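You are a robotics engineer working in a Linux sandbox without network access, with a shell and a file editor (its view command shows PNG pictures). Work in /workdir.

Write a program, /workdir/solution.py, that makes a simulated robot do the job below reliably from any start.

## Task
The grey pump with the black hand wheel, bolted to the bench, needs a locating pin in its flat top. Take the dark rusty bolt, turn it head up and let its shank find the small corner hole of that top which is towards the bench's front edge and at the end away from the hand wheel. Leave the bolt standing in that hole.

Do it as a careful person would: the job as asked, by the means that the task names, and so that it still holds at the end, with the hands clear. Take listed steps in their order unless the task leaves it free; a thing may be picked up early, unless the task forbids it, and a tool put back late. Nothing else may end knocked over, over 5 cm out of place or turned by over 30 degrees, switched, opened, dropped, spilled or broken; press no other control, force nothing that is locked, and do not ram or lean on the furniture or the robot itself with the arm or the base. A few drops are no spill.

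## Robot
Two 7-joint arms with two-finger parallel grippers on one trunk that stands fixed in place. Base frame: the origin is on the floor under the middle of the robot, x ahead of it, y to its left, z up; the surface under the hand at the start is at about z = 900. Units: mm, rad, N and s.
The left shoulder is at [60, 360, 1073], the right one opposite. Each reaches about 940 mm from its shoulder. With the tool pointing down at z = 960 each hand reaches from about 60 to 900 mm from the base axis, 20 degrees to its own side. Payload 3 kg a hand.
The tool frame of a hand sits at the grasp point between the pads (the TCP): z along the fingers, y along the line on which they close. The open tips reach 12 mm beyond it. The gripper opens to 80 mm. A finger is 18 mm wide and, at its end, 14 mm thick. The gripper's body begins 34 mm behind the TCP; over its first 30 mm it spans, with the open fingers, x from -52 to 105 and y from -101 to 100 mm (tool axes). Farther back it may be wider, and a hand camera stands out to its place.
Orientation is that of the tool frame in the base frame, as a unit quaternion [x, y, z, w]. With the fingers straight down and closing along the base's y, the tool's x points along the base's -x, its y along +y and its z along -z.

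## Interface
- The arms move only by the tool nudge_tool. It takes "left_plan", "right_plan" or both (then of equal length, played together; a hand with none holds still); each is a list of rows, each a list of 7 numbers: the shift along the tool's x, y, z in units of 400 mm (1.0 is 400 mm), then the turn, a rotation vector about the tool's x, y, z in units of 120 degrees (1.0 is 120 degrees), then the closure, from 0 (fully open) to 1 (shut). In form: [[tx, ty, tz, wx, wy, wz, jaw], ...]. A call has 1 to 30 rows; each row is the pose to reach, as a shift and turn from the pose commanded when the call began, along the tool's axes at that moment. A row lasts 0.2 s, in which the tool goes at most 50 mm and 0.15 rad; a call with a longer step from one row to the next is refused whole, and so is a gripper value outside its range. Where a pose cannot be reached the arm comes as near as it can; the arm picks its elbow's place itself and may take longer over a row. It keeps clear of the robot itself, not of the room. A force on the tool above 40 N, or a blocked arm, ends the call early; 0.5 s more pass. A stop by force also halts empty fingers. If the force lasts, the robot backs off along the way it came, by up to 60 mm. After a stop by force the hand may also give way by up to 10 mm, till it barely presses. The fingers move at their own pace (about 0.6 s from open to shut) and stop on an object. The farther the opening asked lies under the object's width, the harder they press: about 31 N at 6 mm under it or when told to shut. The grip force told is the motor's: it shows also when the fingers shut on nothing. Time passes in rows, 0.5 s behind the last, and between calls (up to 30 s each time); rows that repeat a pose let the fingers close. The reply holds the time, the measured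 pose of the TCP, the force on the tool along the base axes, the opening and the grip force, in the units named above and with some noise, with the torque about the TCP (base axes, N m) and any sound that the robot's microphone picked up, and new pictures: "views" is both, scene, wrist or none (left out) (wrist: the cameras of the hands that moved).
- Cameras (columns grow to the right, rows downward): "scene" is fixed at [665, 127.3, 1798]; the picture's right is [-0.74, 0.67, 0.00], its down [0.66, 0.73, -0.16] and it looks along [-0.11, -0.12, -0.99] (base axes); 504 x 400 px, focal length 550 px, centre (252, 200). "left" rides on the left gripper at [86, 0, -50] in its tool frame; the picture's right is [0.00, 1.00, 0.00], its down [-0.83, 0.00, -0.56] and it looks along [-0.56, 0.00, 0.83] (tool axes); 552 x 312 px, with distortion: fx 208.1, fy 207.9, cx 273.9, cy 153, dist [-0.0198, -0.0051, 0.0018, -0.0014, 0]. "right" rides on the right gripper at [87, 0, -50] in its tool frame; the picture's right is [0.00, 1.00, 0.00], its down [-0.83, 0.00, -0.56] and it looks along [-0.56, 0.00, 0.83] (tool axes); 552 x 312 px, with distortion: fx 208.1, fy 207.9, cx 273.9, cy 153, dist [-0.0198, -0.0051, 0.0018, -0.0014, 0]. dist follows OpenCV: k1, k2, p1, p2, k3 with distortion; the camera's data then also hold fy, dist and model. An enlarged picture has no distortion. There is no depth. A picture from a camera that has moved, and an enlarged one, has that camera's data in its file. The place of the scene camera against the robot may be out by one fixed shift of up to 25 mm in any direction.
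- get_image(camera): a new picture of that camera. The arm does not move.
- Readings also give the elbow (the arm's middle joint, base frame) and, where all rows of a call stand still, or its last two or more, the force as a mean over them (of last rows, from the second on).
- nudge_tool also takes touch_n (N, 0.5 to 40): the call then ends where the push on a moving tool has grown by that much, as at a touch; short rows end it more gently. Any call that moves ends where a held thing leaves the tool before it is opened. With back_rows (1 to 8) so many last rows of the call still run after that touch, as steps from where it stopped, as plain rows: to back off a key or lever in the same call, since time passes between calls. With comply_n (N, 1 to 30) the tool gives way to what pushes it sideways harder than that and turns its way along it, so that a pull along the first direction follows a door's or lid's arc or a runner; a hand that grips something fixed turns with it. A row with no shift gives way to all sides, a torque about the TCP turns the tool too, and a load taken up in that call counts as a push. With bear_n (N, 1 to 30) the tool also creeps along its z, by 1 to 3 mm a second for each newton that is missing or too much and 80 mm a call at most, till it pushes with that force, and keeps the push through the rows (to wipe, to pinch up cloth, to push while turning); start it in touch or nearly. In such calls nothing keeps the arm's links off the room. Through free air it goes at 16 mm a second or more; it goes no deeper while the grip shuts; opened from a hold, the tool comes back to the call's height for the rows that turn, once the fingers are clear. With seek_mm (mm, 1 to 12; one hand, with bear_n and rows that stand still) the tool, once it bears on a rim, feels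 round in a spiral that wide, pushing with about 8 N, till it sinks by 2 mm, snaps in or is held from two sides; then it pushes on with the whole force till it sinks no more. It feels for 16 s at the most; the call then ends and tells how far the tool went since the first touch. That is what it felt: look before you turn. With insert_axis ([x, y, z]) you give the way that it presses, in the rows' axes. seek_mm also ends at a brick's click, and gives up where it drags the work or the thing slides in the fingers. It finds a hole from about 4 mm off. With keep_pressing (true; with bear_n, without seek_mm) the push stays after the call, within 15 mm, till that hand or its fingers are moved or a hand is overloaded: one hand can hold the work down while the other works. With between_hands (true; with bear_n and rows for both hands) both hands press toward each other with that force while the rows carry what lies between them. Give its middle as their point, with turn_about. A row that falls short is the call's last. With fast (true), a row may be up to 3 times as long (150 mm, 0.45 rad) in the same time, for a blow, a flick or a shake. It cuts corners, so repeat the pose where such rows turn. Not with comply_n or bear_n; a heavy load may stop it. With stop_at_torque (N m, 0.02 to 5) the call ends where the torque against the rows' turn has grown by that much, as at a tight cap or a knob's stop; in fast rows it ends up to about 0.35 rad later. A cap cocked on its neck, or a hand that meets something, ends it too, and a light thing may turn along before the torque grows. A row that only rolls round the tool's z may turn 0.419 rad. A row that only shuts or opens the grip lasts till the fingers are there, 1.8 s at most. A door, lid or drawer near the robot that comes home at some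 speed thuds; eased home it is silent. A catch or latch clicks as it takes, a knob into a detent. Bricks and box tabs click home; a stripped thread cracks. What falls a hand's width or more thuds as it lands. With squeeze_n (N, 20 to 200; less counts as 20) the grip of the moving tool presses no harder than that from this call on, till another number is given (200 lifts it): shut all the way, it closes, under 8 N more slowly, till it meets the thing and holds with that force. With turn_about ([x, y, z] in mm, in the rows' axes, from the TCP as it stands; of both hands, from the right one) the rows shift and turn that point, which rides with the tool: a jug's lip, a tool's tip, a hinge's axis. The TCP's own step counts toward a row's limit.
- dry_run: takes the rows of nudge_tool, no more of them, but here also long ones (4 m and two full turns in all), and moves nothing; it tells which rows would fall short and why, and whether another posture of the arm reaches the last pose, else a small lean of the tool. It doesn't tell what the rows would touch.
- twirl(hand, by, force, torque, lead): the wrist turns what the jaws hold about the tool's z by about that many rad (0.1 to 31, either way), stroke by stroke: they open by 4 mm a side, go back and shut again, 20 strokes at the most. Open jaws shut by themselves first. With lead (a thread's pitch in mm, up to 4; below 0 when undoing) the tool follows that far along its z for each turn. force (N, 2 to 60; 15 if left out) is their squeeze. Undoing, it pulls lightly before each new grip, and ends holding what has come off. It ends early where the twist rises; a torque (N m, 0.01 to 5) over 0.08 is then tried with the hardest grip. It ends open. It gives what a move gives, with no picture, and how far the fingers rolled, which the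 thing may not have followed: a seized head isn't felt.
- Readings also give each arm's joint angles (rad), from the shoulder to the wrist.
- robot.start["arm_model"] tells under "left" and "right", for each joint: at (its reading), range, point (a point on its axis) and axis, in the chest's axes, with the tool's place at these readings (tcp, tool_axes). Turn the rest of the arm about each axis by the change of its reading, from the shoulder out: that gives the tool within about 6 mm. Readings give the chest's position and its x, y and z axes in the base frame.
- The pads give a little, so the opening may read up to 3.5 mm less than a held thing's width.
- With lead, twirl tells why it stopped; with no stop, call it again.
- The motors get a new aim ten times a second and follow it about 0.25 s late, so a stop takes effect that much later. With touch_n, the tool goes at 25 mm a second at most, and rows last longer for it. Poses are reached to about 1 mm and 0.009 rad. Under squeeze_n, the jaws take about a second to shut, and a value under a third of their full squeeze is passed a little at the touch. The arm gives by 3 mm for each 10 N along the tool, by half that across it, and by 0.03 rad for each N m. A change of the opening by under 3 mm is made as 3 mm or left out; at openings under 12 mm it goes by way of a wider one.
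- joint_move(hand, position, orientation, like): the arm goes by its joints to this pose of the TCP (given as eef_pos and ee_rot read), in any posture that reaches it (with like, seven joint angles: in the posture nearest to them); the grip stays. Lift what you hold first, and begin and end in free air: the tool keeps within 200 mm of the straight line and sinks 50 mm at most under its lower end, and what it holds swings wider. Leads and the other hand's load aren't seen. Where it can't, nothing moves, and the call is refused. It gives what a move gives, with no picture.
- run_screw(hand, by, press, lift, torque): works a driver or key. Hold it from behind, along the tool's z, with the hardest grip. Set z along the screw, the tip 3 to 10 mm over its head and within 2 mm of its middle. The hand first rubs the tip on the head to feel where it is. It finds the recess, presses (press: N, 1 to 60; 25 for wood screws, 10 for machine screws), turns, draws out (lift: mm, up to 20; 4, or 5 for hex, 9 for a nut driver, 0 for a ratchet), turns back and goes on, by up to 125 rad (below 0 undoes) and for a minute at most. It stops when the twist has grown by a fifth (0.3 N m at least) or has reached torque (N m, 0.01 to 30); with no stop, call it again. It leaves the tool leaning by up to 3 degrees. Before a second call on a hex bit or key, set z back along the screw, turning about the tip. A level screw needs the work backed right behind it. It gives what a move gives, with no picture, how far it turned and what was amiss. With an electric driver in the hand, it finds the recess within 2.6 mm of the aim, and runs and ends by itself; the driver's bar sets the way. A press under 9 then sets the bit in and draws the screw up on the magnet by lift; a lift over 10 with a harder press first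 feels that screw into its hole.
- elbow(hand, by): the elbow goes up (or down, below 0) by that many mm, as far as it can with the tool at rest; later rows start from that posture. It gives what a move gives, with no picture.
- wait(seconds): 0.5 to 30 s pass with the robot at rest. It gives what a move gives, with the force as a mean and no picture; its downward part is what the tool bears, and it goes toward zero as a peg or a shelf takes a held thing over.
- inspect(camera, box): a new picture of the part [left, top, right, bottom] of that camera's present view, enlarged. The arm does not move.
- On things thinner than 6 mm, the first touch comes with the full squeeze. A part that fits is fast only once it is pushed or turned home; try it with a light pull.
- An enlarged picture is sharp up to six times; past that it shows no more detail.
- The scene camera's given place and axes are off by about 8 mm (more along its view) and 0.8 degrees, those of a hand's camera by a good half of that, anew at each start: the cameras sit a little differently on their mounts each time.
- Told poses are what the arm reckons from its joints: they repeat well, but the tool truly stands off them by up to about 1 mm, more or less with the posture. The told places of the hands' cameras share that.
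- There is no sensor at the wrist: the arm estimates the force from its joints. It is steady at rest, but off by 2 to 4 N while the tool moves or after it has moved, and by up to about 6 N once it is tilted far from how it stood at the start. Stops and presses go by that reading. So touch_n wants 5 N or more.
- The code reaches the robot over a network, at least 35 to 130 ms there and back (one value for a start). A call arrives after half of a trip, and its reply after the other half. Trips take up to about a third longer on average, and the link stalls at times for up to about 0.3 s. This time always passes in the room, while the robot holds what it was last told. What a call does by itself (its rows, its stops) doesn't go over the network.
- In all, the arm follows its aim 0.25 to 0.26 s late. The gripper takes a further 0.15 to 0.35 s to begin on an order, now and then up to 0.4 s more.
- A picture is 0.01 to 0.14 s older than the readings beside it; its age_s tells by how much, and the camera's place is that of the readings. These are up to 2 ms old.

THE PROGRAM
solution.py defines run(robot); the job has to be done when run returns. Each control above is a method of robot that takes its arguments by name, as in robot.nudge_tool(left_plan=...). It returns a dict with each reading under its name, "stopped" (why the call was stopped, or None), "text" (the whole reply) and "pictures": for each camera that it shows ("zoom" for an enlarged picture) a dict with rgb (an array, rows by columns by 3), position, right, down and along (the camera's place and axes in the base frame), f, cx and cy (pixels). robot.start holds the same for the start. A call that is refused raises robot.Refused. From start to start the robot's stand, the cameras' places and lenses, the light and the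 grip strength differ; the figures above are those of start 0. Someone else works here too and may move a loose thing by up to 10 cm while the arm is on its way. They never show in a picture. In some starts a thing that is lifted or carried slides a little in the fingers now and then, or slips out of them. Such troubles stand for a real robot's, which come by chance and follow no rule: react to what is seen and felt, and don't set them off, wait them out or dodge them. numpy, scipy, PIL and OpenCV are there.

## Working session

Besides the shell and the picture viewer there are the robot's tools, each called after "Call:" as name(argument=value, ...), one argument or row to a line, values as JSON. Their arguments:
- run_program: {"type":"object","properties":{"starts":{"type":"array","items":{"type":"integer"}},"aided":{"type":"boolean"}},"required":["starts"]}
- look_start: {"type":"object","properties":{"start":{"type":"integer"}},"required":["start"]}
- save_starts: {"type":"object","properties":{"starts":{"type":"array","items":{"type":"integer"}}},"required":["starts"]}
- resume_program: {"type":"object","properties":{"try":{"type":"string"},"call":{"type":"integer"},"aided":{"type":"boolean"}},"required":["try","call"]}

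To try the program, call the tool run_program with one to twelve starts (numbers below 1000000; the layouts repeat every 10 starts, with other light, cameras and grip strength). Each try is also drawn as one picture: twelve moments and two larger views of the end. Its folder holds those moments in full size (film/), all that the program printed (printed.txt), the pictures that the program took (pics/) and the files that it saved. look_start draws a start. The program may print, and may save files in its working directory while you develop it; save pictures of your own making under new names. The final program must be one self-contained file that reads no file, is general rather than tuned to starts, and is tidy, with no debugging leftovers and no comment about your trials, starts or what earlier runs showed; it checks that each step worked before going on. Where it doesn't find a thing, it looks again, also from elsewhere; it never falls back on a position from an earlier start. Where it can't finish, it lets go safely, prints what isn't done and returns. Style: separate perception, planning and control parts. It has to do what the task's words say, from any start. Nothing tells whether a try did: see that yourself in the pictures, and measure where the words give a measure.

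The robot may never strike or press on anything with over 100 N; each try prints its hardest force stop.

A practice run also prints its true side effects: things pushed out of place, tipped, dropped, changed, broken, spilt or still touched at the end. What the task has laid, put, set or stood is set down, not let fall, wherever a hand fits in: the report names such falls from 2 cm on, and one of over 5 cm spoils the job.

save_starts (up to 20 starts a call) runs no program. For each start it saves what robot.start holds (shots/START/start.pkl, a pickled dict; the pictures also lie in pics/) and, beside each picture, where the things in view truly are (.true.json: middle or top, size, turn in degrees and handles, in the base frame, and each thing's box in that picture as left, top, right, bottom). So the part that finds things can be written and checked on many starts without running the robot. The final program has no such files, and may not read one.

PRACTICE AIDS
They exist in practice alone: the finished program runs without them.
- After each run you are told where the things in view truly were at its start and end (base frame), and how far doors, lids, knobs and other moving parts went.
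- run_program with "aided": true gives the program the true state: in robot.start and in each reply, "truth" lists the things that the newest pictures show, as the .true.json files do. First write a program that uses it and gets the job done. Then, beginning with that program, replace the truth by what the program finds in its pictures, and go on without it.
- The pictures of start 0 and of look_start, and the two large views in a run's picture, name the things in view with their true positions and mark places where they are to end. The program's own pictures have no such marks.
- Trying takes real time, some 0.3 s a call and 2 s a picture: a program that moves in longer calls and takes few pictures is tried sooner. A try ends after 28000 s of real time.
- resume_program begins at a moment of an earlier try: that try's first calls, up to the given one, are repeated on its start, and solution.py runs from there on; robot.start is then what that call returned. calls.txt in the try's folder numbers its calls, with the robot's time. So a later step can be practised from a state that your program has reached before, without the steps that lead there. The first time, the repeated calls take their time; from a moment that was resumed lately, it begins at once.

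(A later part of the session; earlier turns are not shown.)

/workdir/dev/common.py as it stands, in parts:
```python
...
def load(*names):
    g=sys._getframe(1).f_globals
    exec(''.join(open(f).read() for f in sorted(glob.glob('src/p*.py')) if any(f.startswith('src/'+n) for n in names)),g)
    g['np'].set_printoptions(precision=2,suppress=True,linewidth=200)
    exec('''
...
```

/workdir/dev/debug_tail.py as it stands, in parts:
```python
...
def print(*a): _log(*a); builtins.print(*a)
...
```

```bash
cd /workdir; cat src/p3*.py src/p4*.py
```

```text
# ------------------------------------------------------ perception: the pump

# The pump's frame lies in its flat top: x across it, y towards the hand wheel.
PUMP_HEIGHT = 82.0
HOLES = np.array([(-22, -54, 0), (22, -54, 0), (-22, 0, 0), (-22, 54, 0), (22, 54, 0)], float)
FAR_FROM_WHEEL = [0, 1]
HOLE_RADIUS = 3.1
HOLE_DEPTH = 12.0


class Overhead:
    """A view redrawn from straight above at one height, one pixel to the millimetre."""

    def __init__(self, view, height, reach=330):
        self.origin = np.r_[view.camera.at[:2].round() + [100 - reach, -reach], height]
        x, y = np.mgrid[:2 * reach, :2 * reach]
        grey = view.sample(self.origin + np.dstack([x, y, np.zeros_like(x)]))
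        self.seen = np.isfinite(grey)
        self.grey = np.nan_to_num(grey)

    def darkness(self, width):
        """0 to 1: how much darker than its surroundings a thing under that width is."""
        disc = cv2.getStructuringElement(cv2.MORPH_ELLIPSE, (width, width))
        around = cv2.morphologyEx(self.grey, cv2.MORPH_CLOSE, disc)
        return np.clip(4 * contrast(self.grey, around), 0, 1) * self.seen

    def peaks(self, score, least, count):
        """The pixels of the highest local maxima."""
        top = (score == cv2.dilate(score, np.ones((11, 11), np.uint8))) & (score > least)
        return np.argwhere(top)[np.argsort(-score[top])[:count]]


def spot_pump(view, bench):
    """Rough poses of the pump, best first, from dark dots in the pattern of its holes."""
    overhead = Overhead(view, bench + PUMP_HEIGHT)
    radius = np.hypot(*np.mgrid[-8:9, -8:9])
    inside, around = radius < 2.5, (radius > 5) & (radius < 7.5)
    score = cv2.filter2D(overhead.darkness(13), -1,
                         inside / inside.sum() - 2 * around / around.sum())
    dots = overhead.peaks(score, 0.1, 200) @ [1, 1j]
    nearby = cv2.dilate(np.clip(score, 0, 0.4), np.ones((5, 5), np.uint8))
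    pattern = HOLES @ [1, 1j, 0]
    spans = (dots[None, :] - dots[:, None]) / (pattern[3] - pattern[0])
    found = []
    for i, j in np.argwhere(np.abs(np.abs(spans) - 1) < 0.12):
        middle = dots[i] - pattern[0] * spans[i, j]
        holes = middle + pattern * spans[i, j]
        pixels = np.clip(np.rint([holes.real, holes.imag]).astype(int), 0, len(score) - 1)
        seen = overhead.origin + [middle.real, middle.imag, 0]
        at = view.camera.at + (seen - view.camera.at) / abs(spans[i, j])
        found.append((np.sqrt(nearby[tuple(pixels)]).mean(),
                      Pose(at, turn(np.angle(spans[i, j]) * UP))))
    return [pose for match, pose in sorted(found, key=lambda f: -f[0])[:3] if match > 0.35]


def fit_holes(view, pump, freedoms):
    """The motion that lays the pump's holes on those seen, and which of them are seen."""
    u, v = HOLE_RADIUS * pump.axes.T[:2]
    angles = np.linspace(0, 2 * np.pi, 24, endpoint=False)
    rims = [Outline.arc(view.camera.at, hole, u, v, angles) for hole in pump.apply(HOLES)]
    motion, distances = align(view, Outline.joined(rims), pump.at, freedoms)
    return motion, np.mean(distances.reshape(len(rims), -1) < 0.4, axis=1) > 0.7


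def fit_pump(view, guess):
    """The exact pose of the pump near a guess, or None."""
    sight = frame(guess.at - view.camera.at, guess.axes[:, 0]).T
    freedoms = [Freedom.shift(axis, span, step)
                for axis, span, step in zip(sight, (8, 8, 16), (1, 1, 4))]
    motion, seen = fit_holes(view, guess, freedoms + [Freedom.turn(UP, 0.06, 0.02)])
    return motion @ guess if seen.all() else None


def register_to_pump(view, pump, span):
    """The mounting correction by which a view sees the holes at the pump's; or None."""
    sight = frame(pump.at - view.camera.at, UP).T
    freedoms = [Freedom.shift(axis, span, step) for axis, step in zip(sight, (0.8, 0.8, 4))]
    freedoms += [Freedom.turn(axis, 0.02) for axis in sight]
    motion, seen = fit_holes(view, pump, freedoms)
    return camera_correction(view, motion) if seen.sum() >= 3 else None


# ------------------------------------------------------ perception: the bolt

# The bolt's frame sits at its tip, with z pointing to the head.
BOLT_LENGTH, SHANK_LENGTH = 40.0, 34.0
HEAD_RADIUS, SHANK_RADIUS = 4.95, 2.95
BOLT_CYLINDERS = ((0.0, SHANK_LENGTH, SHANK_RADIUS), (SHANK_LENGTH, BOLT_LENGTH, HEAD_RADIUS))
CHAMFER = 0.3


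def bolt_middle(bolt):
    return bolt.apply([0, 0, BOLT_LENGTH / 2])


def lying_bolt(middle, azimuth, support):
    """The bolt as it rests on head and tip, its head towards the azimuth."""
    axis = heading(azimuth, np.arctan2(HEAD_RADIUS - SHANK_RADIUS, SHANK_LENGTH))
    tip = np.r_[middle[:2] - axis[:2] * BOLT_LENGTH / 2, support + SHANK_RADIUS]
    return Pose(tip, frame(axis, UP))


def support_under(bolt):
    return bolt.at[2] - SHANK_RADIUS


def rested_on(bolt, support):
    return bolt.shifted((support - support_under(bolt)) * UP)


def behind_cylinder(eye, points, low, high, radius):
    """Whether the lines of sight to these points cross a cylinder about the z axis."""
    rays = points - eye
    ends = np.sort((np.array([low, high]) - eye[2]) / (rays[:, 2:] + 1e-9), axis=1)
    nearest = np.clip(-(rays[:, :2] @ eye[:2]) / dot(rays[:, :2], rays[:, :2]), *ends.T)
    return np.linalg.norm(eye[:2] + nearest[:, None] * rays[:, :2], axis=1) < radius


def bolt_outline(view, bolt, shows=None):
    """The bolt's silhouette; shows(points) may leave out what is covered."""
    eye = bolt.inverse().apply(view.camera.at)
    facing = np.arctan2(eye[1], eye[0])
    parts = []
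    for (low, high, radius), other in zip(BOLT_CYLINDERS, BOLT_CYLINDERS[::-1]):
        half = np.arccos(radius / max(np.hypot(*eye[:2]), 2 * radius))
        edges = []
        for out in (heading(facing - half), heading(facing + half)):
            edges.append(Outline.line(eye, radius * out + (low + 0.8) * UP,
                                      radius * out + (high - 0.8) * UP, out, spacing=0.9))
        for level, sign in ((low + CHAMFER, -1), (high - CHAMFER, 1)):
            far_side = sign * (eye[2] - level) > 0
            angles = facing + np.pi * far_side + np.linspace(-1.2, 1.2, 16)
            edges.append(Outline.arc(eye, level * UP, *radius * np.eye(3)[:2], angles, sign * UP))
        part = Outline.joined(edges)
        wide = np.add(other, (-0.6, 0.6, 0.6))
        parts.append(part.only(~behind_cylinder(eye, part.points, *wide)))
    outline = Outline.joined(parts).moved(bolt)
    return outline if shows is None else outline.only(shows(outline.points))


def spot_bolts(view, support, count=6):
    """Likely poses of the lying bolt, best first."""
    overhead = Overhead(view, support + HEAD_RADIUS - 1)
    darkness = overhead.darkness(17)
    x, y = np.mgrid[-28:29, -28:29]
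    azimuths = np.radians(np.arange(0, 360, 7.5))
    best, best_azimuth = np.full((2, *darkness.shape), -1.0)
    for azimuth in azimuths:
        along = x * np.cos(azimuth) + y * np.sin(azimuth)
        across = np.abs(y * np.cos(azimuth) - x * np.sin(azimuth))
        radius = np.where(along > SHANK_LENGTH - BOLT_LENGTH / 2, HEAD_RADIUS, SHANK_RADIUS)
        beyond = np.abs(along) - BOLT_LENGTH / 2
        inside = (beyond < -1) & (across < radius - 0.7)
        beside = (beyond < -1) & (across > radius + 2) & (across < radius + 5)
        past_ends = (beyond > 4) & (beyond < 7) & (across < 3.5)
        kernel = inside / inside.sum() - beside / beside.sum() - 0.5 * past_ends / past_ends.sum()
        score = cv2.filter2D(darkness, -1, kernel)
        best_azimuth[score > best] = azimuth
        best = np.maximum(best, score)
    return [lying_bolt(overhead.origin + [i, j, 0], best_azimuth[i, j], support)
            for i, j in overhead.peaks(best, 0.3, count)]


def fit_bolt(view, bolt, freedoms, shows=None):
    """The bolt's pose near a guess, and the share of its outline that is seen there."""
    for _ in range(2):
        outline = bolt_outline(view, bolt, shows)
        motion, distances = align(view, outline, bolt_middle(bolt), freedoms)
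        bolt = motion @ bolt
        freedoms = [f._replace(step=0.0) for f in freedoms]
    return bolt, np.mean(distances < 0.6)


def fit_lying_bolt(view, guess):
    """The pose of a bolt that lies, either way round, near the guess; or None."""
    middle = bolt_middle(guess)
    freedoms = [Freedom.shift(axis, 7, 0.7) for axis in np.eye(3)[:2]]
    freedoms.append(Freedom.turn(UP, 0.21, 0.07))
    reverse = twist_motion(np.r_[0, 0, 0, np.pi * UP], middle) @ guess
    bolt, share = max((fit_bolt(view, way, freedoms) for way in (guess, reverse)),
                      key=lambda fit: fit[1])
    return bolt if share > 0.7 else None


def fit_held_bolt(view, tool, held):
    """The bolt's pose in the tool frame, free to have slid along the pads; or None."""
    def clear_of_fingers(points):
        return np.abs(tool.inverse().apply(points)[:, 0] + 1.5) > 11.5

    x, y, z = tool.axes.T
    freedoms = [Freedom.shift(x, 9, 0.6), Freedom.shift(z, 9, 0.6), Freedom.turn(y, 0.36, 0.06)]
    bolt, share = fit_bolt(view, tool @ held, freedoms, clear_of_fingers)
    return tool.inverse() @ bolt if share > 0.5 else None


def triangulate(sightings):
    """The point seen by several cameras, each sighting an eye and a point on its line of sight.

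    Only the bearings set its place; also returns by how much the heights disagree.
    """
    eyes, points = np.array(sightings).transpose(1, 0, 2)
    rays = points - eyes
    across = unit(np.cross(rays, UP))[:, :2]
    place = np.linalg.lstsq(across, dot(across, points[:, :2]), rcond=None)[0]
    reach = dot(place - eyes[:, :2], rays[:, :2]) / dot(rays[:, :2], rays[:, :2])
    heights = eyes[:, 2] + reach * rays[:, 2]
    return np.r_[place, heights.mean()], np.ptp(heights)


def stands_in_hole(view, hole):
    """Whether the bolt is seen upright in the hole, sunk to its bottom."""
    seated = Pose(hole - HOLE_DEPTH * UP, np.eye(3))
    across = unit(np.cross(hole - view.camera.at, UP))
    freedoms = [Freedom.shift(across, 4, 0.5), Freedom.shift(UP, 14, 0.5),
                Freedom.turn(np.cross(across, UP), 0.1)]
    bolt, share = fit_bolt(view, seated, freedoms, lambda points: points[:, 2] > hole[2] + 2)
    return share > 0.6 and np.linalg.norm(bolt.at - seated.at) < 2.5
```

```bash
cd /workdir; cat src/p5*.py src/p6*.py
```

```text
# ------------------------------------------------------------------ planning

NOMINAL_BENCH = 900.0
FINGER_REACH = 12.3         # the fingertips beyond the TCP
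GRIP_FROM_TIP = 23.0        # the pads' middle along the bolt, just under its head
CAMERA_IN_TOOL = Pose(np.array([86.0, 0.0, -50.0]), frame([-0.56, 0, 0.83], [1, 0, 0]))
LOWEST_YAW = np.radians(-108)   # where the right wrist's roll runs out
PITCH_RANGE = np.radians([-2, 25])


def pointing_down(at, yaw=0.0, lean=0.0):
    """Tool pose with the fingers down (leaning forward by lean), the camera behind them."""
    return Pose(np.array(at, float), frame(heading(yaw, lean - np.pi / 2), -heading(yaw)))


def yaw_of(tool):
    """The direction that the hand's camera faces, within the wrist's range."""
    yaw = np.arctan2(tool.axes[1, 1], tool.axes[0, 1]) - np.pi / 2
    return (yaw - LOWEST_YAW) % (2 * np.pi) + LOWEST_YAW


BENCH_MIDDLE = np.array([700.0, 100.0, NOMINAL_BENCH])
LEFT_REST = pointing_down([480, 400, 1230])
PAD_VIEWPOINTS = [pointing_down(at, lean=-0.52)
                  for at in ([470, -200, 1080], [480, -60, 1080], [520, -320, 1100])]
BENCH_VIEWPOINTS = [pointing_down(at, np.radians(yaw)) for at, yaw in (
    ([660, -90, 1090], 0), ([650, 110, 1130], 30), ([540, -60, 1100], 0),
    ([700, -250, 1090], 20), ([540, 170, 1140], 45), ([540, -300, 1100], 0))]


def viewpoints_near(point):
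    """The bench's viewpoints, the nearest to a point first."""
    return sorted(BENCH_VIEWPOINTS, key=lambda pose: np.linalg.norm(pose.at - point))


def target_hole(pump):
    """Of the corner holes away from the hand wheel, the one nearer the bench's front."""
    return min(pump.apply(HOLES[FAR_FROM_WHEEL]), key=lambda hole: hole[0])


def grasp_pose(bolt, clearance):
    """Fingers astride the shank with the camera at the head's end, that far over the support."""
    at = bolt.apply([0, 0, GRIP_FROM_TIP])
    at[2] = support_under(bolt) + FINGER_REACH + clearance
    return pointing_down(at, np.arctan2(-bolt.axes[1, 2], -bolt.axes[0, 2]))


def between_pads(tool, bolt):
    """The bolt in the tool frame once the pads have squared it between them."""
    held = tool.inverse() @ bolt
    return Pose(held.at * [1, 0, 1], frame(held.axes[:, 2] * [1, 0, 1], [0, 1, 0]))


def approach_azimuth(pump):
    """The fingers come in level from the end away from the wheel, clear of the plungers."""
    return np.arctan2(pump.axes[1, 1], pump.axes[0, 1]) - np.radians(5)


def upright_pose(pump, held, tip):
    """Tool pose that holds the bolt head up, as nearly as the arm allows, with its tip there."""
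    pitch = np.clip(np.arctan2(-held.axes[2, 2], held.axes[0, 2]), *PITCH_RANGE)
    axes = frame(heading(approach_azimuth(pump), -pitch), UP)
    return Pose(tip - axes @ held.at, axes)


def staging_point(pump, hole):
    """Over free bench short of the pump, where the hand has room to turn."""
    return hole - 190 * heading(approach_azimuth(pump)) + 50 * UP


def observer_poses(pump, hole):
    """Poses from which the left camera sees the hole, and the held bolt from its side."""
    poses = []
    for round_by, rise in np.radians([(35, 27), (82, 25), (58, 25)]):
        eye = hole + 260 * heading(approach_azimuth(pump) + round_by, rise)
        poses.append(Pose(eye, frame(hole - 40 * UP - eye, -UP)) @ CAMERA_IN_TOOL.inverse())
    return poses


# ------------------------------------------------------------------- control

OPEN, AJAR, SHUT = 0.0, 0.8, 1.0
SHIFT_UNIT, TURN_UNIT = 400.0, np.radians(120)
TURN_STEP, MOST_ROWS = 0.12, 28


class Setback(Exception):
    """A step did not work; the job may be taken up again."""


class Arm:
    """One arm with its gripper and its camera.

    The joint readings are coarse, so the tool's pose is taken from the camera's at each
    picture and then carried on by the commanded steps, as long as the readings agree.
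    """

    def __init__(self, robot, side):
        self.robot, self.side = robot, side
        self.jaw = OPEN
        self.mount = IDENTITY
        self.tool, self.opening = self.readings(robot.start)
        self.first_tool, self.first_picture = self.tool, robot.start["pictures"][side]
        self.tool_in_camera = View(self.first_picture).camera.inverse() @ self.tool

    def readings(self, reply):
        axes = Rotation.from_quat(reply[f"{self.side}_ee_rot"]).as_matrix()
        return (Pose(np.array(reply[f"{self.side}_eef_pos"], float), axes),
                reply[f"{self.side}_grip_width"])

    def is_at(self, goal, within):
        twist = twist_between(self.tool, goal)
        return np.linalg.norm(twist[:3]) < within and np.linalg.norm(twist[3:]) < within / 100

    def play(self, twists, **options):
        """Run rows of shifts and turns in the tool's axes; returns why they stopped, if so."""
        rows = [[*map(float, t[:3] / SHIFT_UNIT), *map(float, t[3:] / TURN_UNIT), self.jaw]
                for t in twists]
        reply = self.robot.nudge_tool(**{f"{self.side}_plan": rows}, **options)
        measured, self.opening = self.readings(reply)
        self.tool = self.tool @ twist_motion(twists[-1])
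        if reply["stopped"] or not self.is_at(measured, 2.0):
            self.tool = measured
        return reply["stopped"]

    def travel(self, goal, step, **options):
        """Go straight to a pose in rows of that length; returns why it stopped, if it did."""
        for _ in range(5):
            twist = twist_between(self.tool, goal)
            count = int(max(np.linalg.norm(twist[:3]) / step,
                            np.linalg.norm(twist[3:]) / TURN_STEP)) + 1
            rows = [twist * (k + 1) / count for k in range(min(count, MOST_ROWS))]
            stopped = self.play(rows + rows[-1:], **options)
            if stopped or count <= MOST_ROWS:
                break
        return stopped

    def move(self, goal, step=40.0, **options):
        """Go through free air, as near to the pose as the arm can."""
        stopped = self.travel(goal, step, **options)
        if stopped:
            raise Setback(f"the {self.side} arm was stopped on its way ({stopped})")

    def reach(self, goal, step=40.0, **options):
        """As move, for a pose that has to be reached."""
        for _ in range(2):
            self.move(goal, step, **options)
            if self.is_at(goal, 2.5):
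                return
        raise Setback(f"the {self.side} arm cannot reach its pose")

    def swing(self, goal):
        """Move between poses that point down, rolling the way that the wrist allows."""
        yaws = yaw_of(self.tool), yaw_of(goal)
        if abs(yaws[1] - yaws[0]) > 2.0:
            self.move(pointing_down((self.tool.at + goal.at) / 2, np.mean(yaws)))
        self.move(goal)

    def rise_to(self, height, step=25.0):
        if self.tool.at[2] < height - 1:
            self.move(self.tool.shifted((height - self.tool.at[2]) * UP), step)

    def feel_towards(self, goal, force=5.0):
        """Go slowly; True if something was touched on the way."""
        return bool(self.travel(goal, 1.0, touch_n=force))

    def seek_downwards(self):
        """Bear lightly on a rim, feel round for the hole and sink into it."""
        down = [float(part) for part in -UP @ self.tool.axes]
        self.play(np.zeros((3, 6)), bear_n=7, seek_mm=2, insert_axis=down)

    def grip(self, jaw):
        self.jaw = jaw
        self.play(np.zeros((5, 6)))

    def holds_shank(self):
        return self.jaw == SHUT and 2.0 < self.opening < 2 * SHANK_RADIUS + 0.8

    def view_of(self, picture):
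        view = View(picture, self.mount)
        self.tool = view.camera @ self.mount.inverse() @ self.tool_in_camera
        return view

    def look(self):
        return self.view_of(self.robot.get_image(camera=self.side)["pictures"][self.side])

    def look_at(self, points, margin):
        """An enlarged view that takes in these points, and a margin (mm) round them."""
        wide = View(self.first_picture, self.mount)
        points = (self.first_tool @ self.tool.inverse()).apply(points)
        pixels = wide.project(points)
        size = np.array(wide.grey.shape[::-1])
        needed = np.ptp(pixels, axis=0) + 2 * margin / wide.pixel_size(points.mean(axis=0))
        extent = size * np.clip((needed / size).max(), 1 / 6, 1)
        middle = (pixels.min(axis=0) + pixels.max(axis=0)) / 2
        corner = np.clip(middle - extent / 2, 0, size - extent)
        box = [int(edge) for edge in (*corner, *(corner + extent))]
        return self.view_of(self.robot.inspect(camera=self.side, box=box)["pictures"]["zoom"])
```

```bash
cd /workdir; cat src/p7*.py; cat dev/debug_tail.py
```

```text
# ------------------------------------------------------------------- the job

ATTEMPTS = 6
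PASSING_HEIGHT = 25.0       # of the bolt's tip over the pump's top, as it is brought in
AIMING_HEIGHT = 9.0
SURELY_IN = 7.0             # depth under the top at which the tip can only be in the hole


class Unfinished(Exception):
    """The job cannot be carried on."""


class Job:
    """The right hand handles the bolt; the left one lends its camera."""

    def __init__(self, robot):
        self.hand, self.observer = Arm(robot, "right"), Arm(robot, "left")
        self.bench = NOMINAL_BENCH
        self.pump = self.hole = self.staging = None
        self.picked_at = None       # the hand's pose at the last grasp
        self.held = None            # the bolt's pose in the tool frame

    def do(self):
        self.observer.move(LEFT_REST)
        self.calibrate_camera()
        self.find_pump()
        for _ in range(ATTEMPTS):
            self.held = None
            try:
                self.pick_up(self.find_bolt())
                self.carry_to_hole()
                self.insert()
                self.let_go()
            except Setback as setback:
                print(f"Setback: {setback}.")
            self.clear_hand()
            done = self.held is not None and self.bolt_stands()
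            self.observer.move(LEFT_REST)
            if done:
                return
        raise Unfinished("every attempt failed")

    # Finding things

    def calibrate_camera(self):
        hand = self.hand
        pads = np.array([[x, y, 3] for x in (-9, 9) for y in (-50, 50)])
        for viewpoint in PAD_VIEWPOINTS:
            hand.move(viewpoint)
            view = hand.look_at(hand.tool.apply(pads), 20)
            mount = fit_mount(view, hand.tool, hand.opening)
            if mount is not None:
                hand.mount = mount
                return
        raise Unfinished("the right camera could not be set against its fingers")

    def find_pump(self):
        for viewpoint in viewpoints_near(BENCH_MIDDLE):
            self.hand.swing(viewpoint)
            for guess in spot_pump(self.hand.look(), self.bench):
                self.pump = fit_pump(self.hand.look_at(guess.apply(HOLES), 15), guess)
                if self.pump is not None:
                    self.hole = target_hole(self.pump)
                    self.staging = staging_point(self.pump, self.hole)
                    self.bench = self.hole[2] - PUMP_HEIGHT
                    return
        raise Unfinished("the pump was not found")

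    def see_bolt_near(self, guess):
        ends = guess.apply([[0, 0, 0], [0, 0, BOLT_LENGTH]])
        return fit_lying_bolt(self.hand.look_at(ends, 12), guess)

    def find_bolt(self):
        for viewpoint in viewpoints_near(self.staging):
            self.hand.swing(viewpoint)
            for guess in spot_bolts(self.hand.look(), self.bench):
                bolt = self.see_bolt_near(guess)
                if bolt is not None:
                    return bolt
        raise Unfinished("the bolt was not found")

    # Taking the bolt

    def close_in(self, bolt, clearance, **options):
        """Bring the fingers over the bolt, and keep looking till it is right under them."""
        for _ in range(4):
            self.hand.reach(grasp_pose(bolt, clearance), **options)
            bolt = self.see_bolt_near(bolt)
            if bolt is None:
                raise Setback("the bolt is no longer where it was seen")
            if self.hand.is_at(grasp_pose(bolt, clearance), 5.0):
                return bolt
        raise Setback("the fingers could not be lined up with the bolt")

    def straddle(self, bolt):
        """Set the fingertips on the bench on both sides of the shank, just under the head."""
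        hand = self.hand
        for _ in range(3):
            hand.move(grasp_pose(bolt, 4.0), step=2)
            if not hand.feel_towards(grasp_pose(bolt, -6.0)):
                raise Setback("the fingers did not meet the bench")
            bolt = rested_on(bolt, hand.tool.at[2] - FINGER_REACH)
            bolt = self.see_bolt_near(bolt) or bolt
            along, across, _ = twist_between(hand.tool, grasp_pose(bolt, 0.0))[:3]
            if abs(along) < 0.9 and abs(across) < 2.0:
                break
        return bolt

    def pick_up(self, bolt):
        hand = self.hand
        hand.jaw = AJAR
        hand.swing(grasp_pose(bolt, 130))
        bolt = self.close_in(bolt, 35, step=25)
        bolt = self.close_in(bolt, 9, step=5, touch_n=12)
        bolt = self.straddle(bolt)
        hand.grip(SHUT)
        if not hand.holds_shank():
            raise Setback("the fingers did not close on the shank")
        self.picked_at, self.held = hand.tool, between_pads(hand.tool, bolt)

    def check_hold(self):
        if not self.hand.holds_shank():
            raise Setback("the bolt has left the fingers")

    def tip_pose(self, height):
        """The hand's pose with the bolt upright and its tip that high over the hole."""
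        return upright_pose(self.pump, self.held, self.hole + height * UP)

    def carry_to_hole(self):
        hand = self.hand
        hand.rise_to(self.staging[2])
        self.check_hold()
        yaw = yaw_of(hand.tool)
        if not -0.5 < yaw < 1.6:
            hand.swing(pointing_down(self.staging, np.clip(yaw, -0.2, 1.5)))
        hand.move(Pose(self.staging, self.tip_pose(0).axes))
        self.check_hold()
        hand.reach(self.tip_pose(PASSING_HEIGHT))
        self.check_hold()

    # Watching with the other hand

    def observe(self, span):
        """A view of pump and bolt from the left camera, registered on the holes; or None."""
        scene = np.vstack([self.pump.apply(HOLES), self.hole + 55 * UP])
        view = self.observer.look_at(scene, 4 + span)
        correction = register_to_pump(view, self.pump, span)
        if correction is None:
            return None
        self.observer.mount = self.observer.mount @ correction
        view.camera = view.camera @ correction
        return view

    def observations(self):
        """Views from the left camera: from where it is, then from other places."""
        poses = observer_poses(self.pump, self.hole)
        for pose in sorted(poses, key=lambda pose: not self.observer.is_at(pose, 10)):
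            if not self.observer.is_at(pose, 10):
                self.observer.move(pose)
                self.observe(span=20)
            view = self.observe(span=3)
            if view is not None:
                yield view

    def measure_grip(self):
        """See from two sides how the bolt sits in the fingers now."""
        tool, fits = self.hand.tool, []
        for view in self.observations():
            held = fit_held_bolt(view, tool, self.held)
            if held is None:
                continue
            for other_eye, other in fits:
                tip, misfit = triangulate([(view.camera.at, tool.apply(held.at)),
                                           (other_eye, tool.apply(other.at))])
                if misfit < 1.0:
                    axis = held.axes[:, 2] + other.axes[:, 2]
                    return Pose(tool.inverse().apply(tip), frame(axis, [0, 1, 0]))
            fits.append((view.camera.at, held))
        return None

    def bolt_stands(self):
        return any(stands_in_hole(view, self.hole) for view in self.observations())

    # Setting it in the hole

    def aim(self):
        """Hold the bolt upright just over the hole, till a fresh look shows it there."""
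        for _ in range(5):
            self.hand.reach(self.tip_pose(AIMING_HEIGHT), step=5, touch_n=12)
            self.check_hold()
            held = self.measure_grip()
            if held is None:
                continue
            self.held = held
            if angle_between((self.tip_pose(0) @ held).axes[:, 2], UP) > 0.1:
                raise Setback("the bolt sits too crooked in the fingers")
            if self.hand.is_at(self.tip_pose(AIMING_HEIGHT), 4.0):
                return
        raise Setback("the bolt could not be aimed at the hole")

    def is_in_hole(self):
        self.check_hold()
        offset = self.hand.tool.apply(self.held.at) - self.hole
        return offset[2] < -SURELY_IN and np.linalg.norm(offset[:2]) < 3.0

    def insert(self):
        hand = self.hand
        for _ in range(3):
            self.aim()
            hand.move(self.tip_pose(4.0), step=2)
            hand.feel_towards(self.tip_pose(-HOLE_DEPTH - 0.5), force=6)
            if not self.is_in_hole():
                hand.seek_downwards()
            if self.is_in_hole():
                return
            hand.rise_to(self.tip_pose(AIMING_HEIGHT + 5).at[2], step=4)
        raise Setback("the shank did not find the hole")

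    def let_go(self):
        back = -heading(approach_azimuth(self.pump))
        self.hand.grip(AJAR)
        self.hand.move(self.hand.tool.shifted(25 * back + 3 * UP), step=8)

    # Getting clear

    def lay_bolt_back(self):
        hand = self.hand
        hand.swing(self.picked_at.shifted((self.staging[2] - self.picked_at.at[2]) * UP))
        hand.travel(self.picked_at.shifted(22 * UP), step=25)
        hand.feel_towards(self.picked_at.shifted(-3 * UP))
        hand.grip(AJAR)
        hand.rise_to(self.staging[2])

    def clear_hand(self):
        """Leave the hand empty, open and pointing down, well over the bench."""
        hand = self.hand
        if hand.jaw == SHUT and not hand.holds_shank():
            hand.grip(AJAR)
        hand.rise_to(self.staging[2])
        if hand.tool.axes[2, 2] > -0.9:
            hand.move(Pose(self.staging, hand.tool.axes))
            hand.move(pointing_down(self.staging))
        if hand.holds_shank():
            self.lay_bolt_back()
        hand.grip(OPEN)


def run(robot):
    job = Job(robot)
    try:
        job.do()
        print("Done: the bolt stands head up in the pump's front corner hole.")
    except (Unfinished, Setback, robot.Refused) as trouble:
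        print(f"Not done: the bolt does not stand in the hole; {trouble}.")


# ---- development logging
import builtins, pickle, time
_LOG=[]; _T={'t':0,'n':0}
np.set_printoptions(precision=2,suppress=True,linewidth=200)
def _log(*a): builtins.print('%6.1f'%_T['t'],*a,file=open('out.txt','a'))
def print(*a): _log(*a); builtins.print(*a)
def _wrap(owner,name,after):
    f=getattr(owner,name) if isinstance(owner,type) else owner[name]
    def g(*a,**k):
        r=f(*a,**k); after(r,*a,**k); return r
    setattr(owner,name,g) if isinstance(owner,type) else owner.__setitem__(name,g)
def _read(r,s,reply):
    _T['t']=reply['t']; s.reply={k:v for k,v in reply.items() if k!='pictures'}
def _play(r,s,tw,**k):
    _log('  play',s.side[0],len(tw),k or '','->',s.tool.at,'e',s.reply[s.side+'_eef_pos']-s.tool.at,'w',s.opening,'F',s.reply[s.side+'_contact_force'],'q7',s.reply[s.side+'_joint angles'][6],r or '')
def _look(v,s,*a,**k):
    _T['n']+=1; v.n=_T['n']
    cv2.imwrite('v%03d.png'%v.n,v.rgb[...,::-1].astype(np.uint8))
    _LOG.append(dict(n=v.n,side=s.side,camera=(v.camera.at,v.camera.axes),focal=v.focal,centre=v.centre,dist=v.dist,tool=(_JOB.hand.tool.at,_JOB.hand.tool.axes),opening=_JOB.hand.opening,
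        held=_JOB.held and (_JOB.held.at,_JOB.held.axes),pump=_JOB.pump and (_JOB.pump.at,_JOB.pump.axes),bench=_JOB.bench))
    pickle.dump(_LOG,open('views.pkl','wb'))
def _init(r,s,robot):
    global _JOB; _JOB=s
G=globals()
_wrap(Arm,'readings',_read); _wrap(Arm,'play',_play); _wrap(Arm,'look',_look); _wrap(Arm,'look_at',_look); _wrap(Job,'__init__',_init)
_wrap(G,'fit_mount',lambda r,v,*a:_log('mount',v.n,r and r.at))
_wrap(G,'fit_pump',lambda r,v,*a:_log('pump',v.n,r and (r.apply(HOLES[0]),r.axes[:2,0])))
_wrap(G,'fit_holes',lambda r,v,*a,**k:_log('   holes',v.n,r[1]*1))
_wrap(G,'register_to_pump',lambda r,v,*a:_log('register',v.n,r and r.at))
_wrap(G,'spot_bolts',lambda r,v,*a:_log('spot',v.n,[bolt_middle(b)[:2].round().tolist() for b in r]))
_wrap(G,'fit_bolt',lambda r,v,*a:_log('   fit',v.n,bolt_middle(r[0]),r[0].axes[:,2],round(r[1],2)))
_wrap(G,'fit_held_bolt',lambda r,v,T,h:_log('held',v.n,r and (r.at,round(np.degrees(np.arctan2(-r.axes[2,2],r.axes[0,2])),1),T.apply(r.at)-_JOB.hole)))
_wrap(G,'triangulate',lambda r,*a:_log('tri',_JOB.hand.tool.inverse().apply(r[0]),round(r[1],2)))
_wrap(G,'stands_in_hole',lambda r,v,*a:_log('stands',v.n,r))
_wrap(Arm,'feel_towards',lambda r,s,*a,**k:_log('felt',r,s.tool.at,s.tool.apply(_JOB.held.at)-_JOB.hole if _JOB.held else ''))
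_wrap(Arm,'seek_downwards',lambda r,s:_log('sought',s.tool.apply(_JOB.held.at)-_JOB.hole))
_wrap(G,'between_pads',lambda r,*a:_log('grasp',r.at))
```

```bash
cd /workdir; ls runs | tail -30; ls runs/012_start39; head -40 runs/012_start39/out.txt; cat dev/common.py dev/sheet.py dev/summ.py; python dev/sheet.py /tmp/s39.png runs/012_start39 3 v002 v003 v004 v006 v007 v010
```

```text
007_start13
008_start13
009_start20
009_start21
009_start22
009_start23
009_start24
009_start25
009_start26
009_start27
009_start28
009_start29
009_start30
009_start31
010_start20
010_start21
010_start22
011_start20
011_start21
011_start22
012_start32
012_start33
012_start34
012_start35
012_start36
012_start37
012_start38
012_start39
012_start40
012_start41
calls.txt
film
film.png
out.txt
pics
printed.txt
solution.py
v001.png
v002.png
v003.png
v004.png
v005.png
v006.png
v007.png
v008.png
v009.png
v010.png
v011.png
v012.png
v013.png
v014.png
v015.png
v016.png
v017.png
v018.png
v019.png
v020.png
v021.png
views.pkl
   1.6   play l 5  -> [ 480.  400. 1230.] e [-0.2  0.5  0.5] w 79.9 F [-0.2, 0.6, -1.1] q7 -0.07 
   3.6   play r 7  -> [ 470. -200. 1080.] e [-0.1 -0.1 -0.2] w 79.9 F [2.1, 0.8, 0.6] q7 0.271 
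   3.6 mount 1 [ 2.97 -1.25  9.06]
   7.2   play r 11  -> [ 650.  110. 1130.] e [ 0.4 -0.8 -0.7] w 79.9 F [-0.9, -1.1, 0.1] q7 0.192 
   7.2    holes 3 [1 1 1 1 0]
   7.2 pump 3 None
   7.2    holes 4 [0 1 0 1 1]
   7.2 pump 4 None
   7.2    holes 5 [0 0 0 0 0]
   7.2 pump 5 None
  10.7   play r 7  -> [ 660.  -90. 1090.] e [-0.1 -0.2  0.2] w 79.9 F [-0.5, -0.7, 1.1] q7 0.45 
  10.7    holes 7 [0 0 0 0 0]
  10.7 pump 7 None
  10.7    holes 8 [0 0 0 0 0]
  10.7 pump 8 None
  10.7    holes 9 [1 0 0 0 0]
  10.7 pump 9 None
  14.4   play r 9  -> [ 540.  170. 1140.] e [-0.3  0.3 -1.1] w 79.9 F [0.2, -0.5, 0.5] q7 0.131 
  14.4    holes 11 [1 1 1 1 1]
  14.4 pump 11 (array([717.44, 155.37, 982.36]), array([ 1., -0.]))
  17.6   play r 9  -> [ 660.  -90. 1090.] e [-0.1 -0.5  1.2] w 79.9 F [-0.1, 0.7, 0.4] q7 0.454 
  17.6 spot 12 [[716.0, -66.0], [673.0, 79.0], [765.0, 158.0], [1007.0, -266.0], [746.0, 199.0], [601.0, 72.0]]
  17.6    fit 13 [716.17 -65.21 904.48] [-0.99  0.12  0.06] 0.88
  17.6    fit 13 [714.87 -65.02 904.48] [ 0.99 -0.14  0.06] 0.55
  20.1   play r 3  -> [ 713.2   -64.85 1042.66] e [ 0.   -0.15  0.04] w 16.4 F [0.6, -0.4, 0.7] q7 0.572 
  21.7   play r 5  -> [713.2  -64.85 947.66] e [0.3  0.05 0.14] w 16.4 F [-0.3, -0.8, 0.7] q7 0.578 
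  21.7    fit 14 [714.82 -64.96 904.48] [-0.99  0.12  0.06] 0.96
  21.7    fit 14 [717.29 -65.24 904.48] [ 0.99 -0.12  0.06] 0.68
  23.9   play r 7 {'touch_n': 12} -> [711.85 -64.6  921.66] e [ 0.35 -0.2   0.34] w 16.4 F [-0.6, 0.6, 0.8] q7 0.581 
  23.9    fit 15 [715.99 -64.99 904.48] [-0.99  0.12  0.06] 0.97
  23.9    fit 15 [718.4  -65.29 904.48] [ 0.99 -0.12  0.06] 0.66
  25.5   play r 4  -> [713.02 -64.63 916.66] e [-0.62 -0.37  0.84] w 16.4 F [-0.4, 0.3, 0.8] q7 0.585 
  28.0   play r 12 {'touch_n': 5.0} -> [712.2 -65.  912.4] e [0. 0. 0.] w 16.4 F [0.1, -0.2, 1.9] q7 0.585 stopped in row 10 (right hand): the force on the tool changed by as much as was asked; the commanded pose now lies on the row's line, as far along as the tool got
  28.0 felt True [712.2 -65.  912.4] 
  28.0    fit 16 [715.08 -65.02 904.22] [-0.99  0.12  0.06] 0.98
  28.0    fit 16 [715.67 -65.13 904.22] [ 0.99 -0.1   0.06] 0.61
  30.4   play r 5  -> [712.22 -64.71 912.2 ] e [-0.02 -0.19  0.1 ] w 4.7 F [0.0, 0.1, 1.2] q7 0.585 
  30.4 grasp [-22.87   0.     9.09]
  32.2   play r 6  -> [ 712.22  -64.71 1032.36] e [-0.32 -0.09  0.24] w 4.5 F [-0.2, -0.3, -0.2] q7 0.576 
  36.6   play r 19  -> [ 700.25  -33.85 1032.36] e [ 0.15 -0.25 -0.16] w 4.5 F [0.0, -2.2, -0.2] q7 0.801 
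import pickle,sys,glob,re
def load(*names):
    g=sys._getframe(1).f_globals
    exec(''.join(open(f).read() for f in sorted(glob.glob('src/p*.py')) if any(f.startswith('src/'+n) for n in names)),g)
    g['np'].set_printoptions(precision=2,suppress=True,linewidth=200)
    exec('''
def tool(r,h='right'): return Pose(np.array(r[h+'_eef_pos']),Rotation.from_quat(r[h+'_ee_rot']).as_matrix())
def draw(view,outline,ok=None,k=2):
    im=cv2.resize((255*(view.rgb/255)**.7).astype(np.uint8)[...,::-1].copy(),None,fx=k,fy=k,interpolation=cv2.INTER_CUBIC)
    for i,p in enumerate(view.project(outline.points)):
        cv2.circle(im,tuple(int(round((x+.5)*k-.5)) for x in p),1,(0,255,0) if ok is None or ok[i] else (0,0,255),-1)
    return im
def sheet(f,ims,cols):
    H=max(i.shape[0] for i in ims);W=max(i.shape[1] for i in ims)
    ims=[cv2.copyMakeBorder(i,0,H-i.shape[0]+2,0,W-i.shape[1]+2,0) for i in ims]
    while len(ims)%cols: ims.append(ims[0]*0)
    cv2.imwrite(f,np.vstack([np.hstack(ims[i:i+cols]) for i in range(0,len(ims),cols)]))
''',g)
def logs(pat):
    for f in sorted(glob.glob(pat+'/log.pkl'),key=lambda f:[int(x) for x in re.findall(r'\d+',f)]):
        yield f.split('/')[1],{e[0]:e for e in pickle.load(open(f,'rb'))}
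def views(run):
    g=sys._getframe(1).f_globals; Pose,View,cv2,np=g['Pose'],g['View'],g['cv2'],g['np']
    out={}
    for e in pickle.load(open(run+'/views.pkl','rb')):
        A=e['camera'][1]
        v=View(dict(rgb=cv2.imread(run+'/v%03d.png'%e['n'])[...,::-1],position=e['camera'][0],right=A[:,0],down=A[:,1],along=A[:,2],f=e['focal'][0],fy=e['focal'][1],cx=e['centre'][0],cy=e['centre'][1],dist=e['dist']))
        for k in('tool','held','pump'): setattr(v,k,e[k] and Pose(*e[k]))
        v.bench=e['bench']; v.opening=e['opening']; v.side=e['side']; v.n=e['n']; out[e['n']]=v
    return out
import sys,cv2,numpy as np,glob
out,d,cols=sys.argv[1],sys.argv[2],int(sys.argv[3]); names=sys.argv[4:]
ims=[]
for k in names:
    im=cv2.imread(f'{d}/{k}.png'); im=(255*(im/255.)**0.75).astype(np.uint8)
    cv2.putText(im,k,(3,12),0,0.45,(0,255,255)); ims.append(im)
H=max(i.shape[0] for i in ims);W=max(i.shape[1] for i in ims)
ims=[cv2.copyMakeBorder(i,0,H-i.shape[0]+2,0,W-i.shape[1]+2,0) for i in ims]
while len(ims)%cols: ims.append(ims[0]*0)
cv2.imwrite(out,np.vstack([np.hstack(ims[i:i+cols]) for i in range(0,len(ims),cols)]))
import sys,glob,re
for d in sorted(glob.glob('runs/'+sys.argv[1]+'_*'),key=lambda f:int(re.findall(r'\d+',f)[-1])):
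    L=open(d+'/out.txt').read().replace('array','').replace('np.float64','').splitlines()
    s=[]
    for l in L:
        w=l.split(None,1)[1]; w=re.sub(r'\s+',' ',w).replace('[ ','[').replace(' ]',']')
        if w.startswith('grasp'): s.append('G'+w[6:])
        elif w.startswith('tri'): s.append('T'+w[4:])
        elif w.startswith('felt'): s.append('F'+(w[w.rindex('['):] if w.count('[')>1 else w.split()[-1]))
        elif w.startswith('sought'): s.append('S'+w[7:])
        elif re.match('Setback|Not done|stands|Done|held.*None|register.*None|mount.*None|pump.*None',w): s.append(w[:70] if w[0]!='D' else 'DONE')
    print(d[9:],L[-1].split()[0]+'s',' '.join(s)[:int(sys.argv[2]) if len(sys.argv)>2 else 500])
```

View /tmp/s39.png

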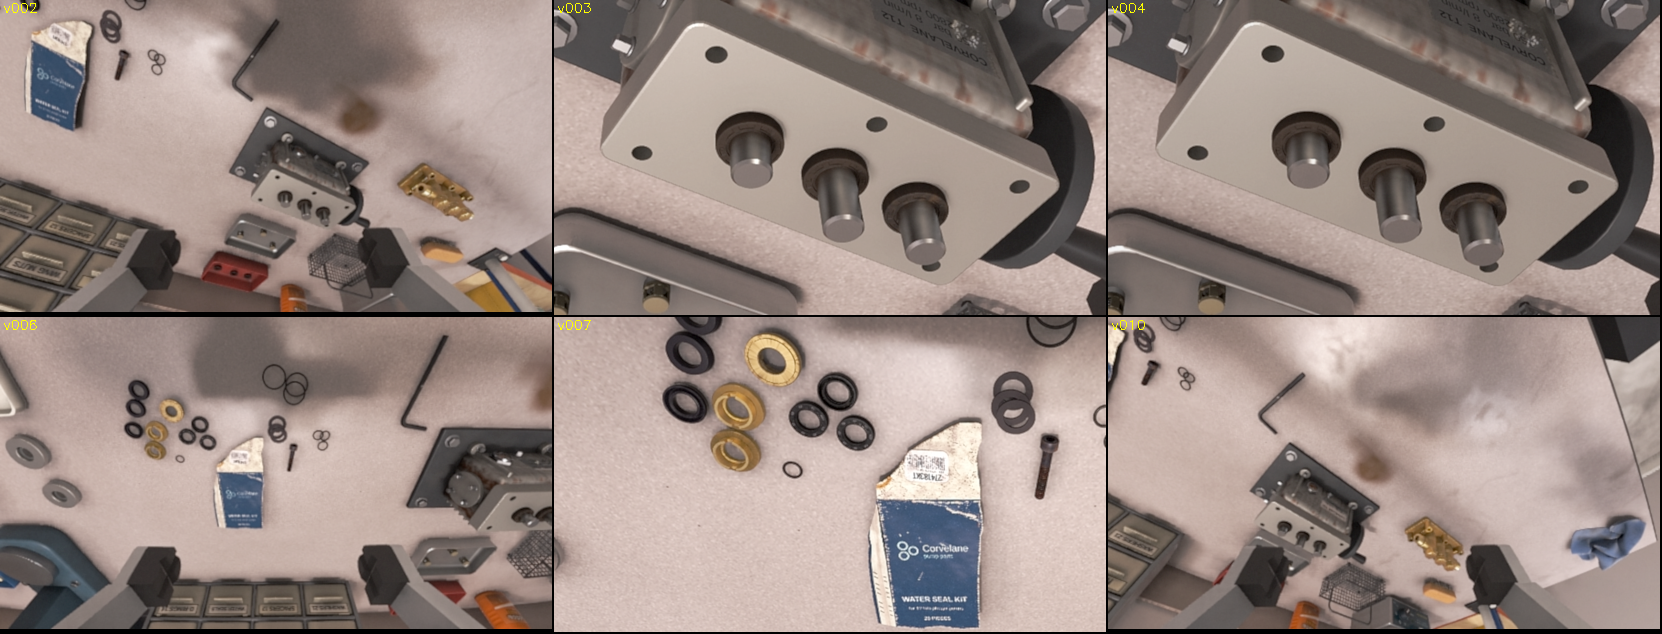

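```bash
cd /workdir; ls shots/0 shots/0/pics; python - <<'E'
import json,glob
f=glob.glob('shots/0/pics/*scene*.true.json')[0]
d=json.load(open(f))
print(json.dumps(d)[:3000])
E
cat dev/kin.py; cat dev/edit.py; ls dev
```

```text
shots/0:
pics
start.pkl

shots/0/pics:
000_left.json
000_left.png
000_left.true.json
000_right.json
000_right.png
000_right.true.json
000_scene.json
000_scene.png
000_scene.true.json
{"time_s": 0.0, "things": [{"name": "rusty bolt", "centre": [716.0, -65.0, 904.0], "size": [10.0, 10.0, 40.0], "yaw": -97.0, "tilt": 87, "foot_top_z": [897.0, 911.0], "box": [132, 224, 154, 241]}, {"name": "front right bolt hole", "top": [718.0, 156.0, 970.0], "size": [6.0, 6.0], "yaw": -90.0}, {"name": "left pump plunger", "centre": [740.0, 240.0, 987.0], "moves": "slides", "axis": [0.0, 0.0, 1.0], "now": -0.0, "shut_open": [-4.0, 4.0], "box": [253, 392, 261, 400]}, {"name": "worn oil seal", "centre": [740.0, 240.0, 984.0], "size": [20.0, 20.0, 5.0], "yaw": -90.0, "tilt": 0, "foot_top_z": [982.0, 987.0], "box": [250, 388, 264, 400]}, {"name": "middle pump plunger", "centre": [740.0, 210.0, 991.0], "moves": "slides", "axis": [0.0, 0.0, 1.0], "now": 3.5, "shut_open": [-4.0, 4.0], "box": [239, 376, 247, 386]}, {"name": "worn oil seal", "centre": [740.0, 210.0, 984.0], "size": [20.0, 20.0, 5.0], "yaw": -40.0, "tilt": 0, "foot_top_z": [982.0, 987.0], "box": [236, 372, 250, 387]}, {"name": "worn oil seal", "centre": [740.0, 180.0, 984.0], "size": [20.0, 20.0, 5.0], "yaw": 10.0, "tilt": 0, "foot_top_z": [982.0, 987.0], "box": [222, 356, 236, 371]}, {"name": "right pump plunger", "centre": [740.0, 180.0, 984.0], "moves": "slides", "axis": [0.0, 0.0, 1.0], "now": -3.5, "shut_open": [-4.0, 4.0], "box": [225, 360, 233, 369]}, {"name": "pump hand wheel", "centre": [740.0, 296.0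, 948.0], "handles": [[740.0, 316.0, 970.0]], "moves": "turns", "axis": [0.0, 1.0, 0.0], "pivot": [740.0, 288.0, 946.0], "now": 0.0, "shut_open": [0.0, 360.0]}, {"name": "valve plug", "centre": [660.0, 420.0, 951.0], "size": [22.0, 19.0, 13.0], "yaw": -90.0, "tilt": 0, "foot_top_z": [944.0, 957.0]}, {"name": "valve plug", "centre": [660.0, 450.0, 951.0], "size": [22.0, 19.0, 13.0], "yaw": -90.0, "tilt": 0, "foot_top_z": [944.0, 957.0]}, {"name": "valve plug", "centre": [660.0, 480.0, 951.0], "size": [22.0, 19.0, 13.0], "yaw": -90.0, "tilt": 0, "foot_top_z": [944.0, 957.0]}, {"name": "brass pump head", "centre": [660.0, 450.0, 924.0], "size": [132.0, 58.0, 48.0], "yaw": -90.0, "tilt": 0, "foot_top_z": [900.0, 948.0]}, {"name": "hex key", "centre": [630.0, 85.0, 902.0], "size": [95.0, 36.0, 5.0], "yaw": -10.0, "tilt": 0, "foot_top_z": [900.0, 905.0], "handles": [[618.0, 72.0, 902.0]], "box": [214, 242, 263, 291]}, {"name": "scuffed brass spacer", "centre": [651.0, -200.0, 904.0], "size": [26.0, 26.0, 8.0], "yaw": -70.0, "tilt": 180, "foot_top_z": [900.0, 908.0], "box": [113, 140, 128, 156]}, {"name": "water seal", "centre": [630.0, -231.0, 902.0], "size": [21.0, 21.0, 5.0], "yaw": 10.0, "tilt": 180, "foot_top_z": [900.0, 905.0], "box": [113, 121, 125, 133]}]}
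import numpy as np, pickle
from scipy.spatial.transform import Rotation as Rot
class Kin:
    def __init__(s,start,h):
        m=start['arm_model'][h]
        s.q0=np.array(m['at']); s.lim=np.array(m['range']); s.c=np.array(start['chest position'])
        s.P=np.array(m['point'])+s.c; s.A=np.array(m['axis']); s.A/=np.linalg.norm(s.A,axis=1)[:,None]
        s.tcp=np.array(m['tcp'])+s.c; s.T=np.array(m['tool_axes']).T
    def fk(s,q):
        R=np.eye(3); t=np.zeros(3); P=[];A=[]
        Rs=Rot.from_rotvec(s.A*(q-s.q0)[:,None]).as_matrix()
        for i in range(7):
            P.append(R@s.P[i]+t); A.append(R@s.A[i])
            t=t+R@(s.P[i]-Rs[i]@s.P[i]); R=R@Rs[i]
        return R@s.tcp+t,R@s.T,np.array(P),np.array(A)
    def ik(s,p,R,q,it=100,margin=0.05):
        q=np.array(q,float)
        for _ in range(it):
            x,Q,P,A=s.fk(q)
            e=np.r_[(p-x)/300,Rot.from_matrix(R@Q.T).as_rotvec()]
            if np.linalg.norm(e)<1e-4: return q
            J=np.vstack([np.cross(A,x-P).T/300,A.T])
            d=J.T@np.linalg.solve(J@J.T+1e-3*np.eye(6),e)
            q=np.clip(q+d*min(1,0.3/np.abs(d).max()),s.lim[:,0]+margin,s.lim[:,1]-margin)
        return None
def side(az,tilt):
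    az,tilt=np.radians([az,tilt]); z=np.array([np.cos(az)*np.cos(tilt),np.sin(az)*np.cos(tilt),-np.sin(tilt)])
    x=np.array([0,0,1.])-z*z[2]; x/=np.linalg.norm(x); return np.column_stack([x,np.cross(z,x),z])
def sub(f,*pairs):
    f='/workdir/'+f; s=open(f).read()
    for a,b in pairs:
        assert s.count(a)>=1,(f,a)
        s=s.replace(a,b)
    open(f,'w').write(s)
base.py
cap.py
common.py
debug_tail.py
edit.py
fitpad.py
fitpad2.py
geo.py
kin.py
multi.py
ov_a.png
ov_b.png
sheet.py
summ.py
t1.png
t2.png
t3.png
t3.py
t4.py
t5.py
t6.py
t_bolt.py
t_bolt2.py
t_pump.py
```

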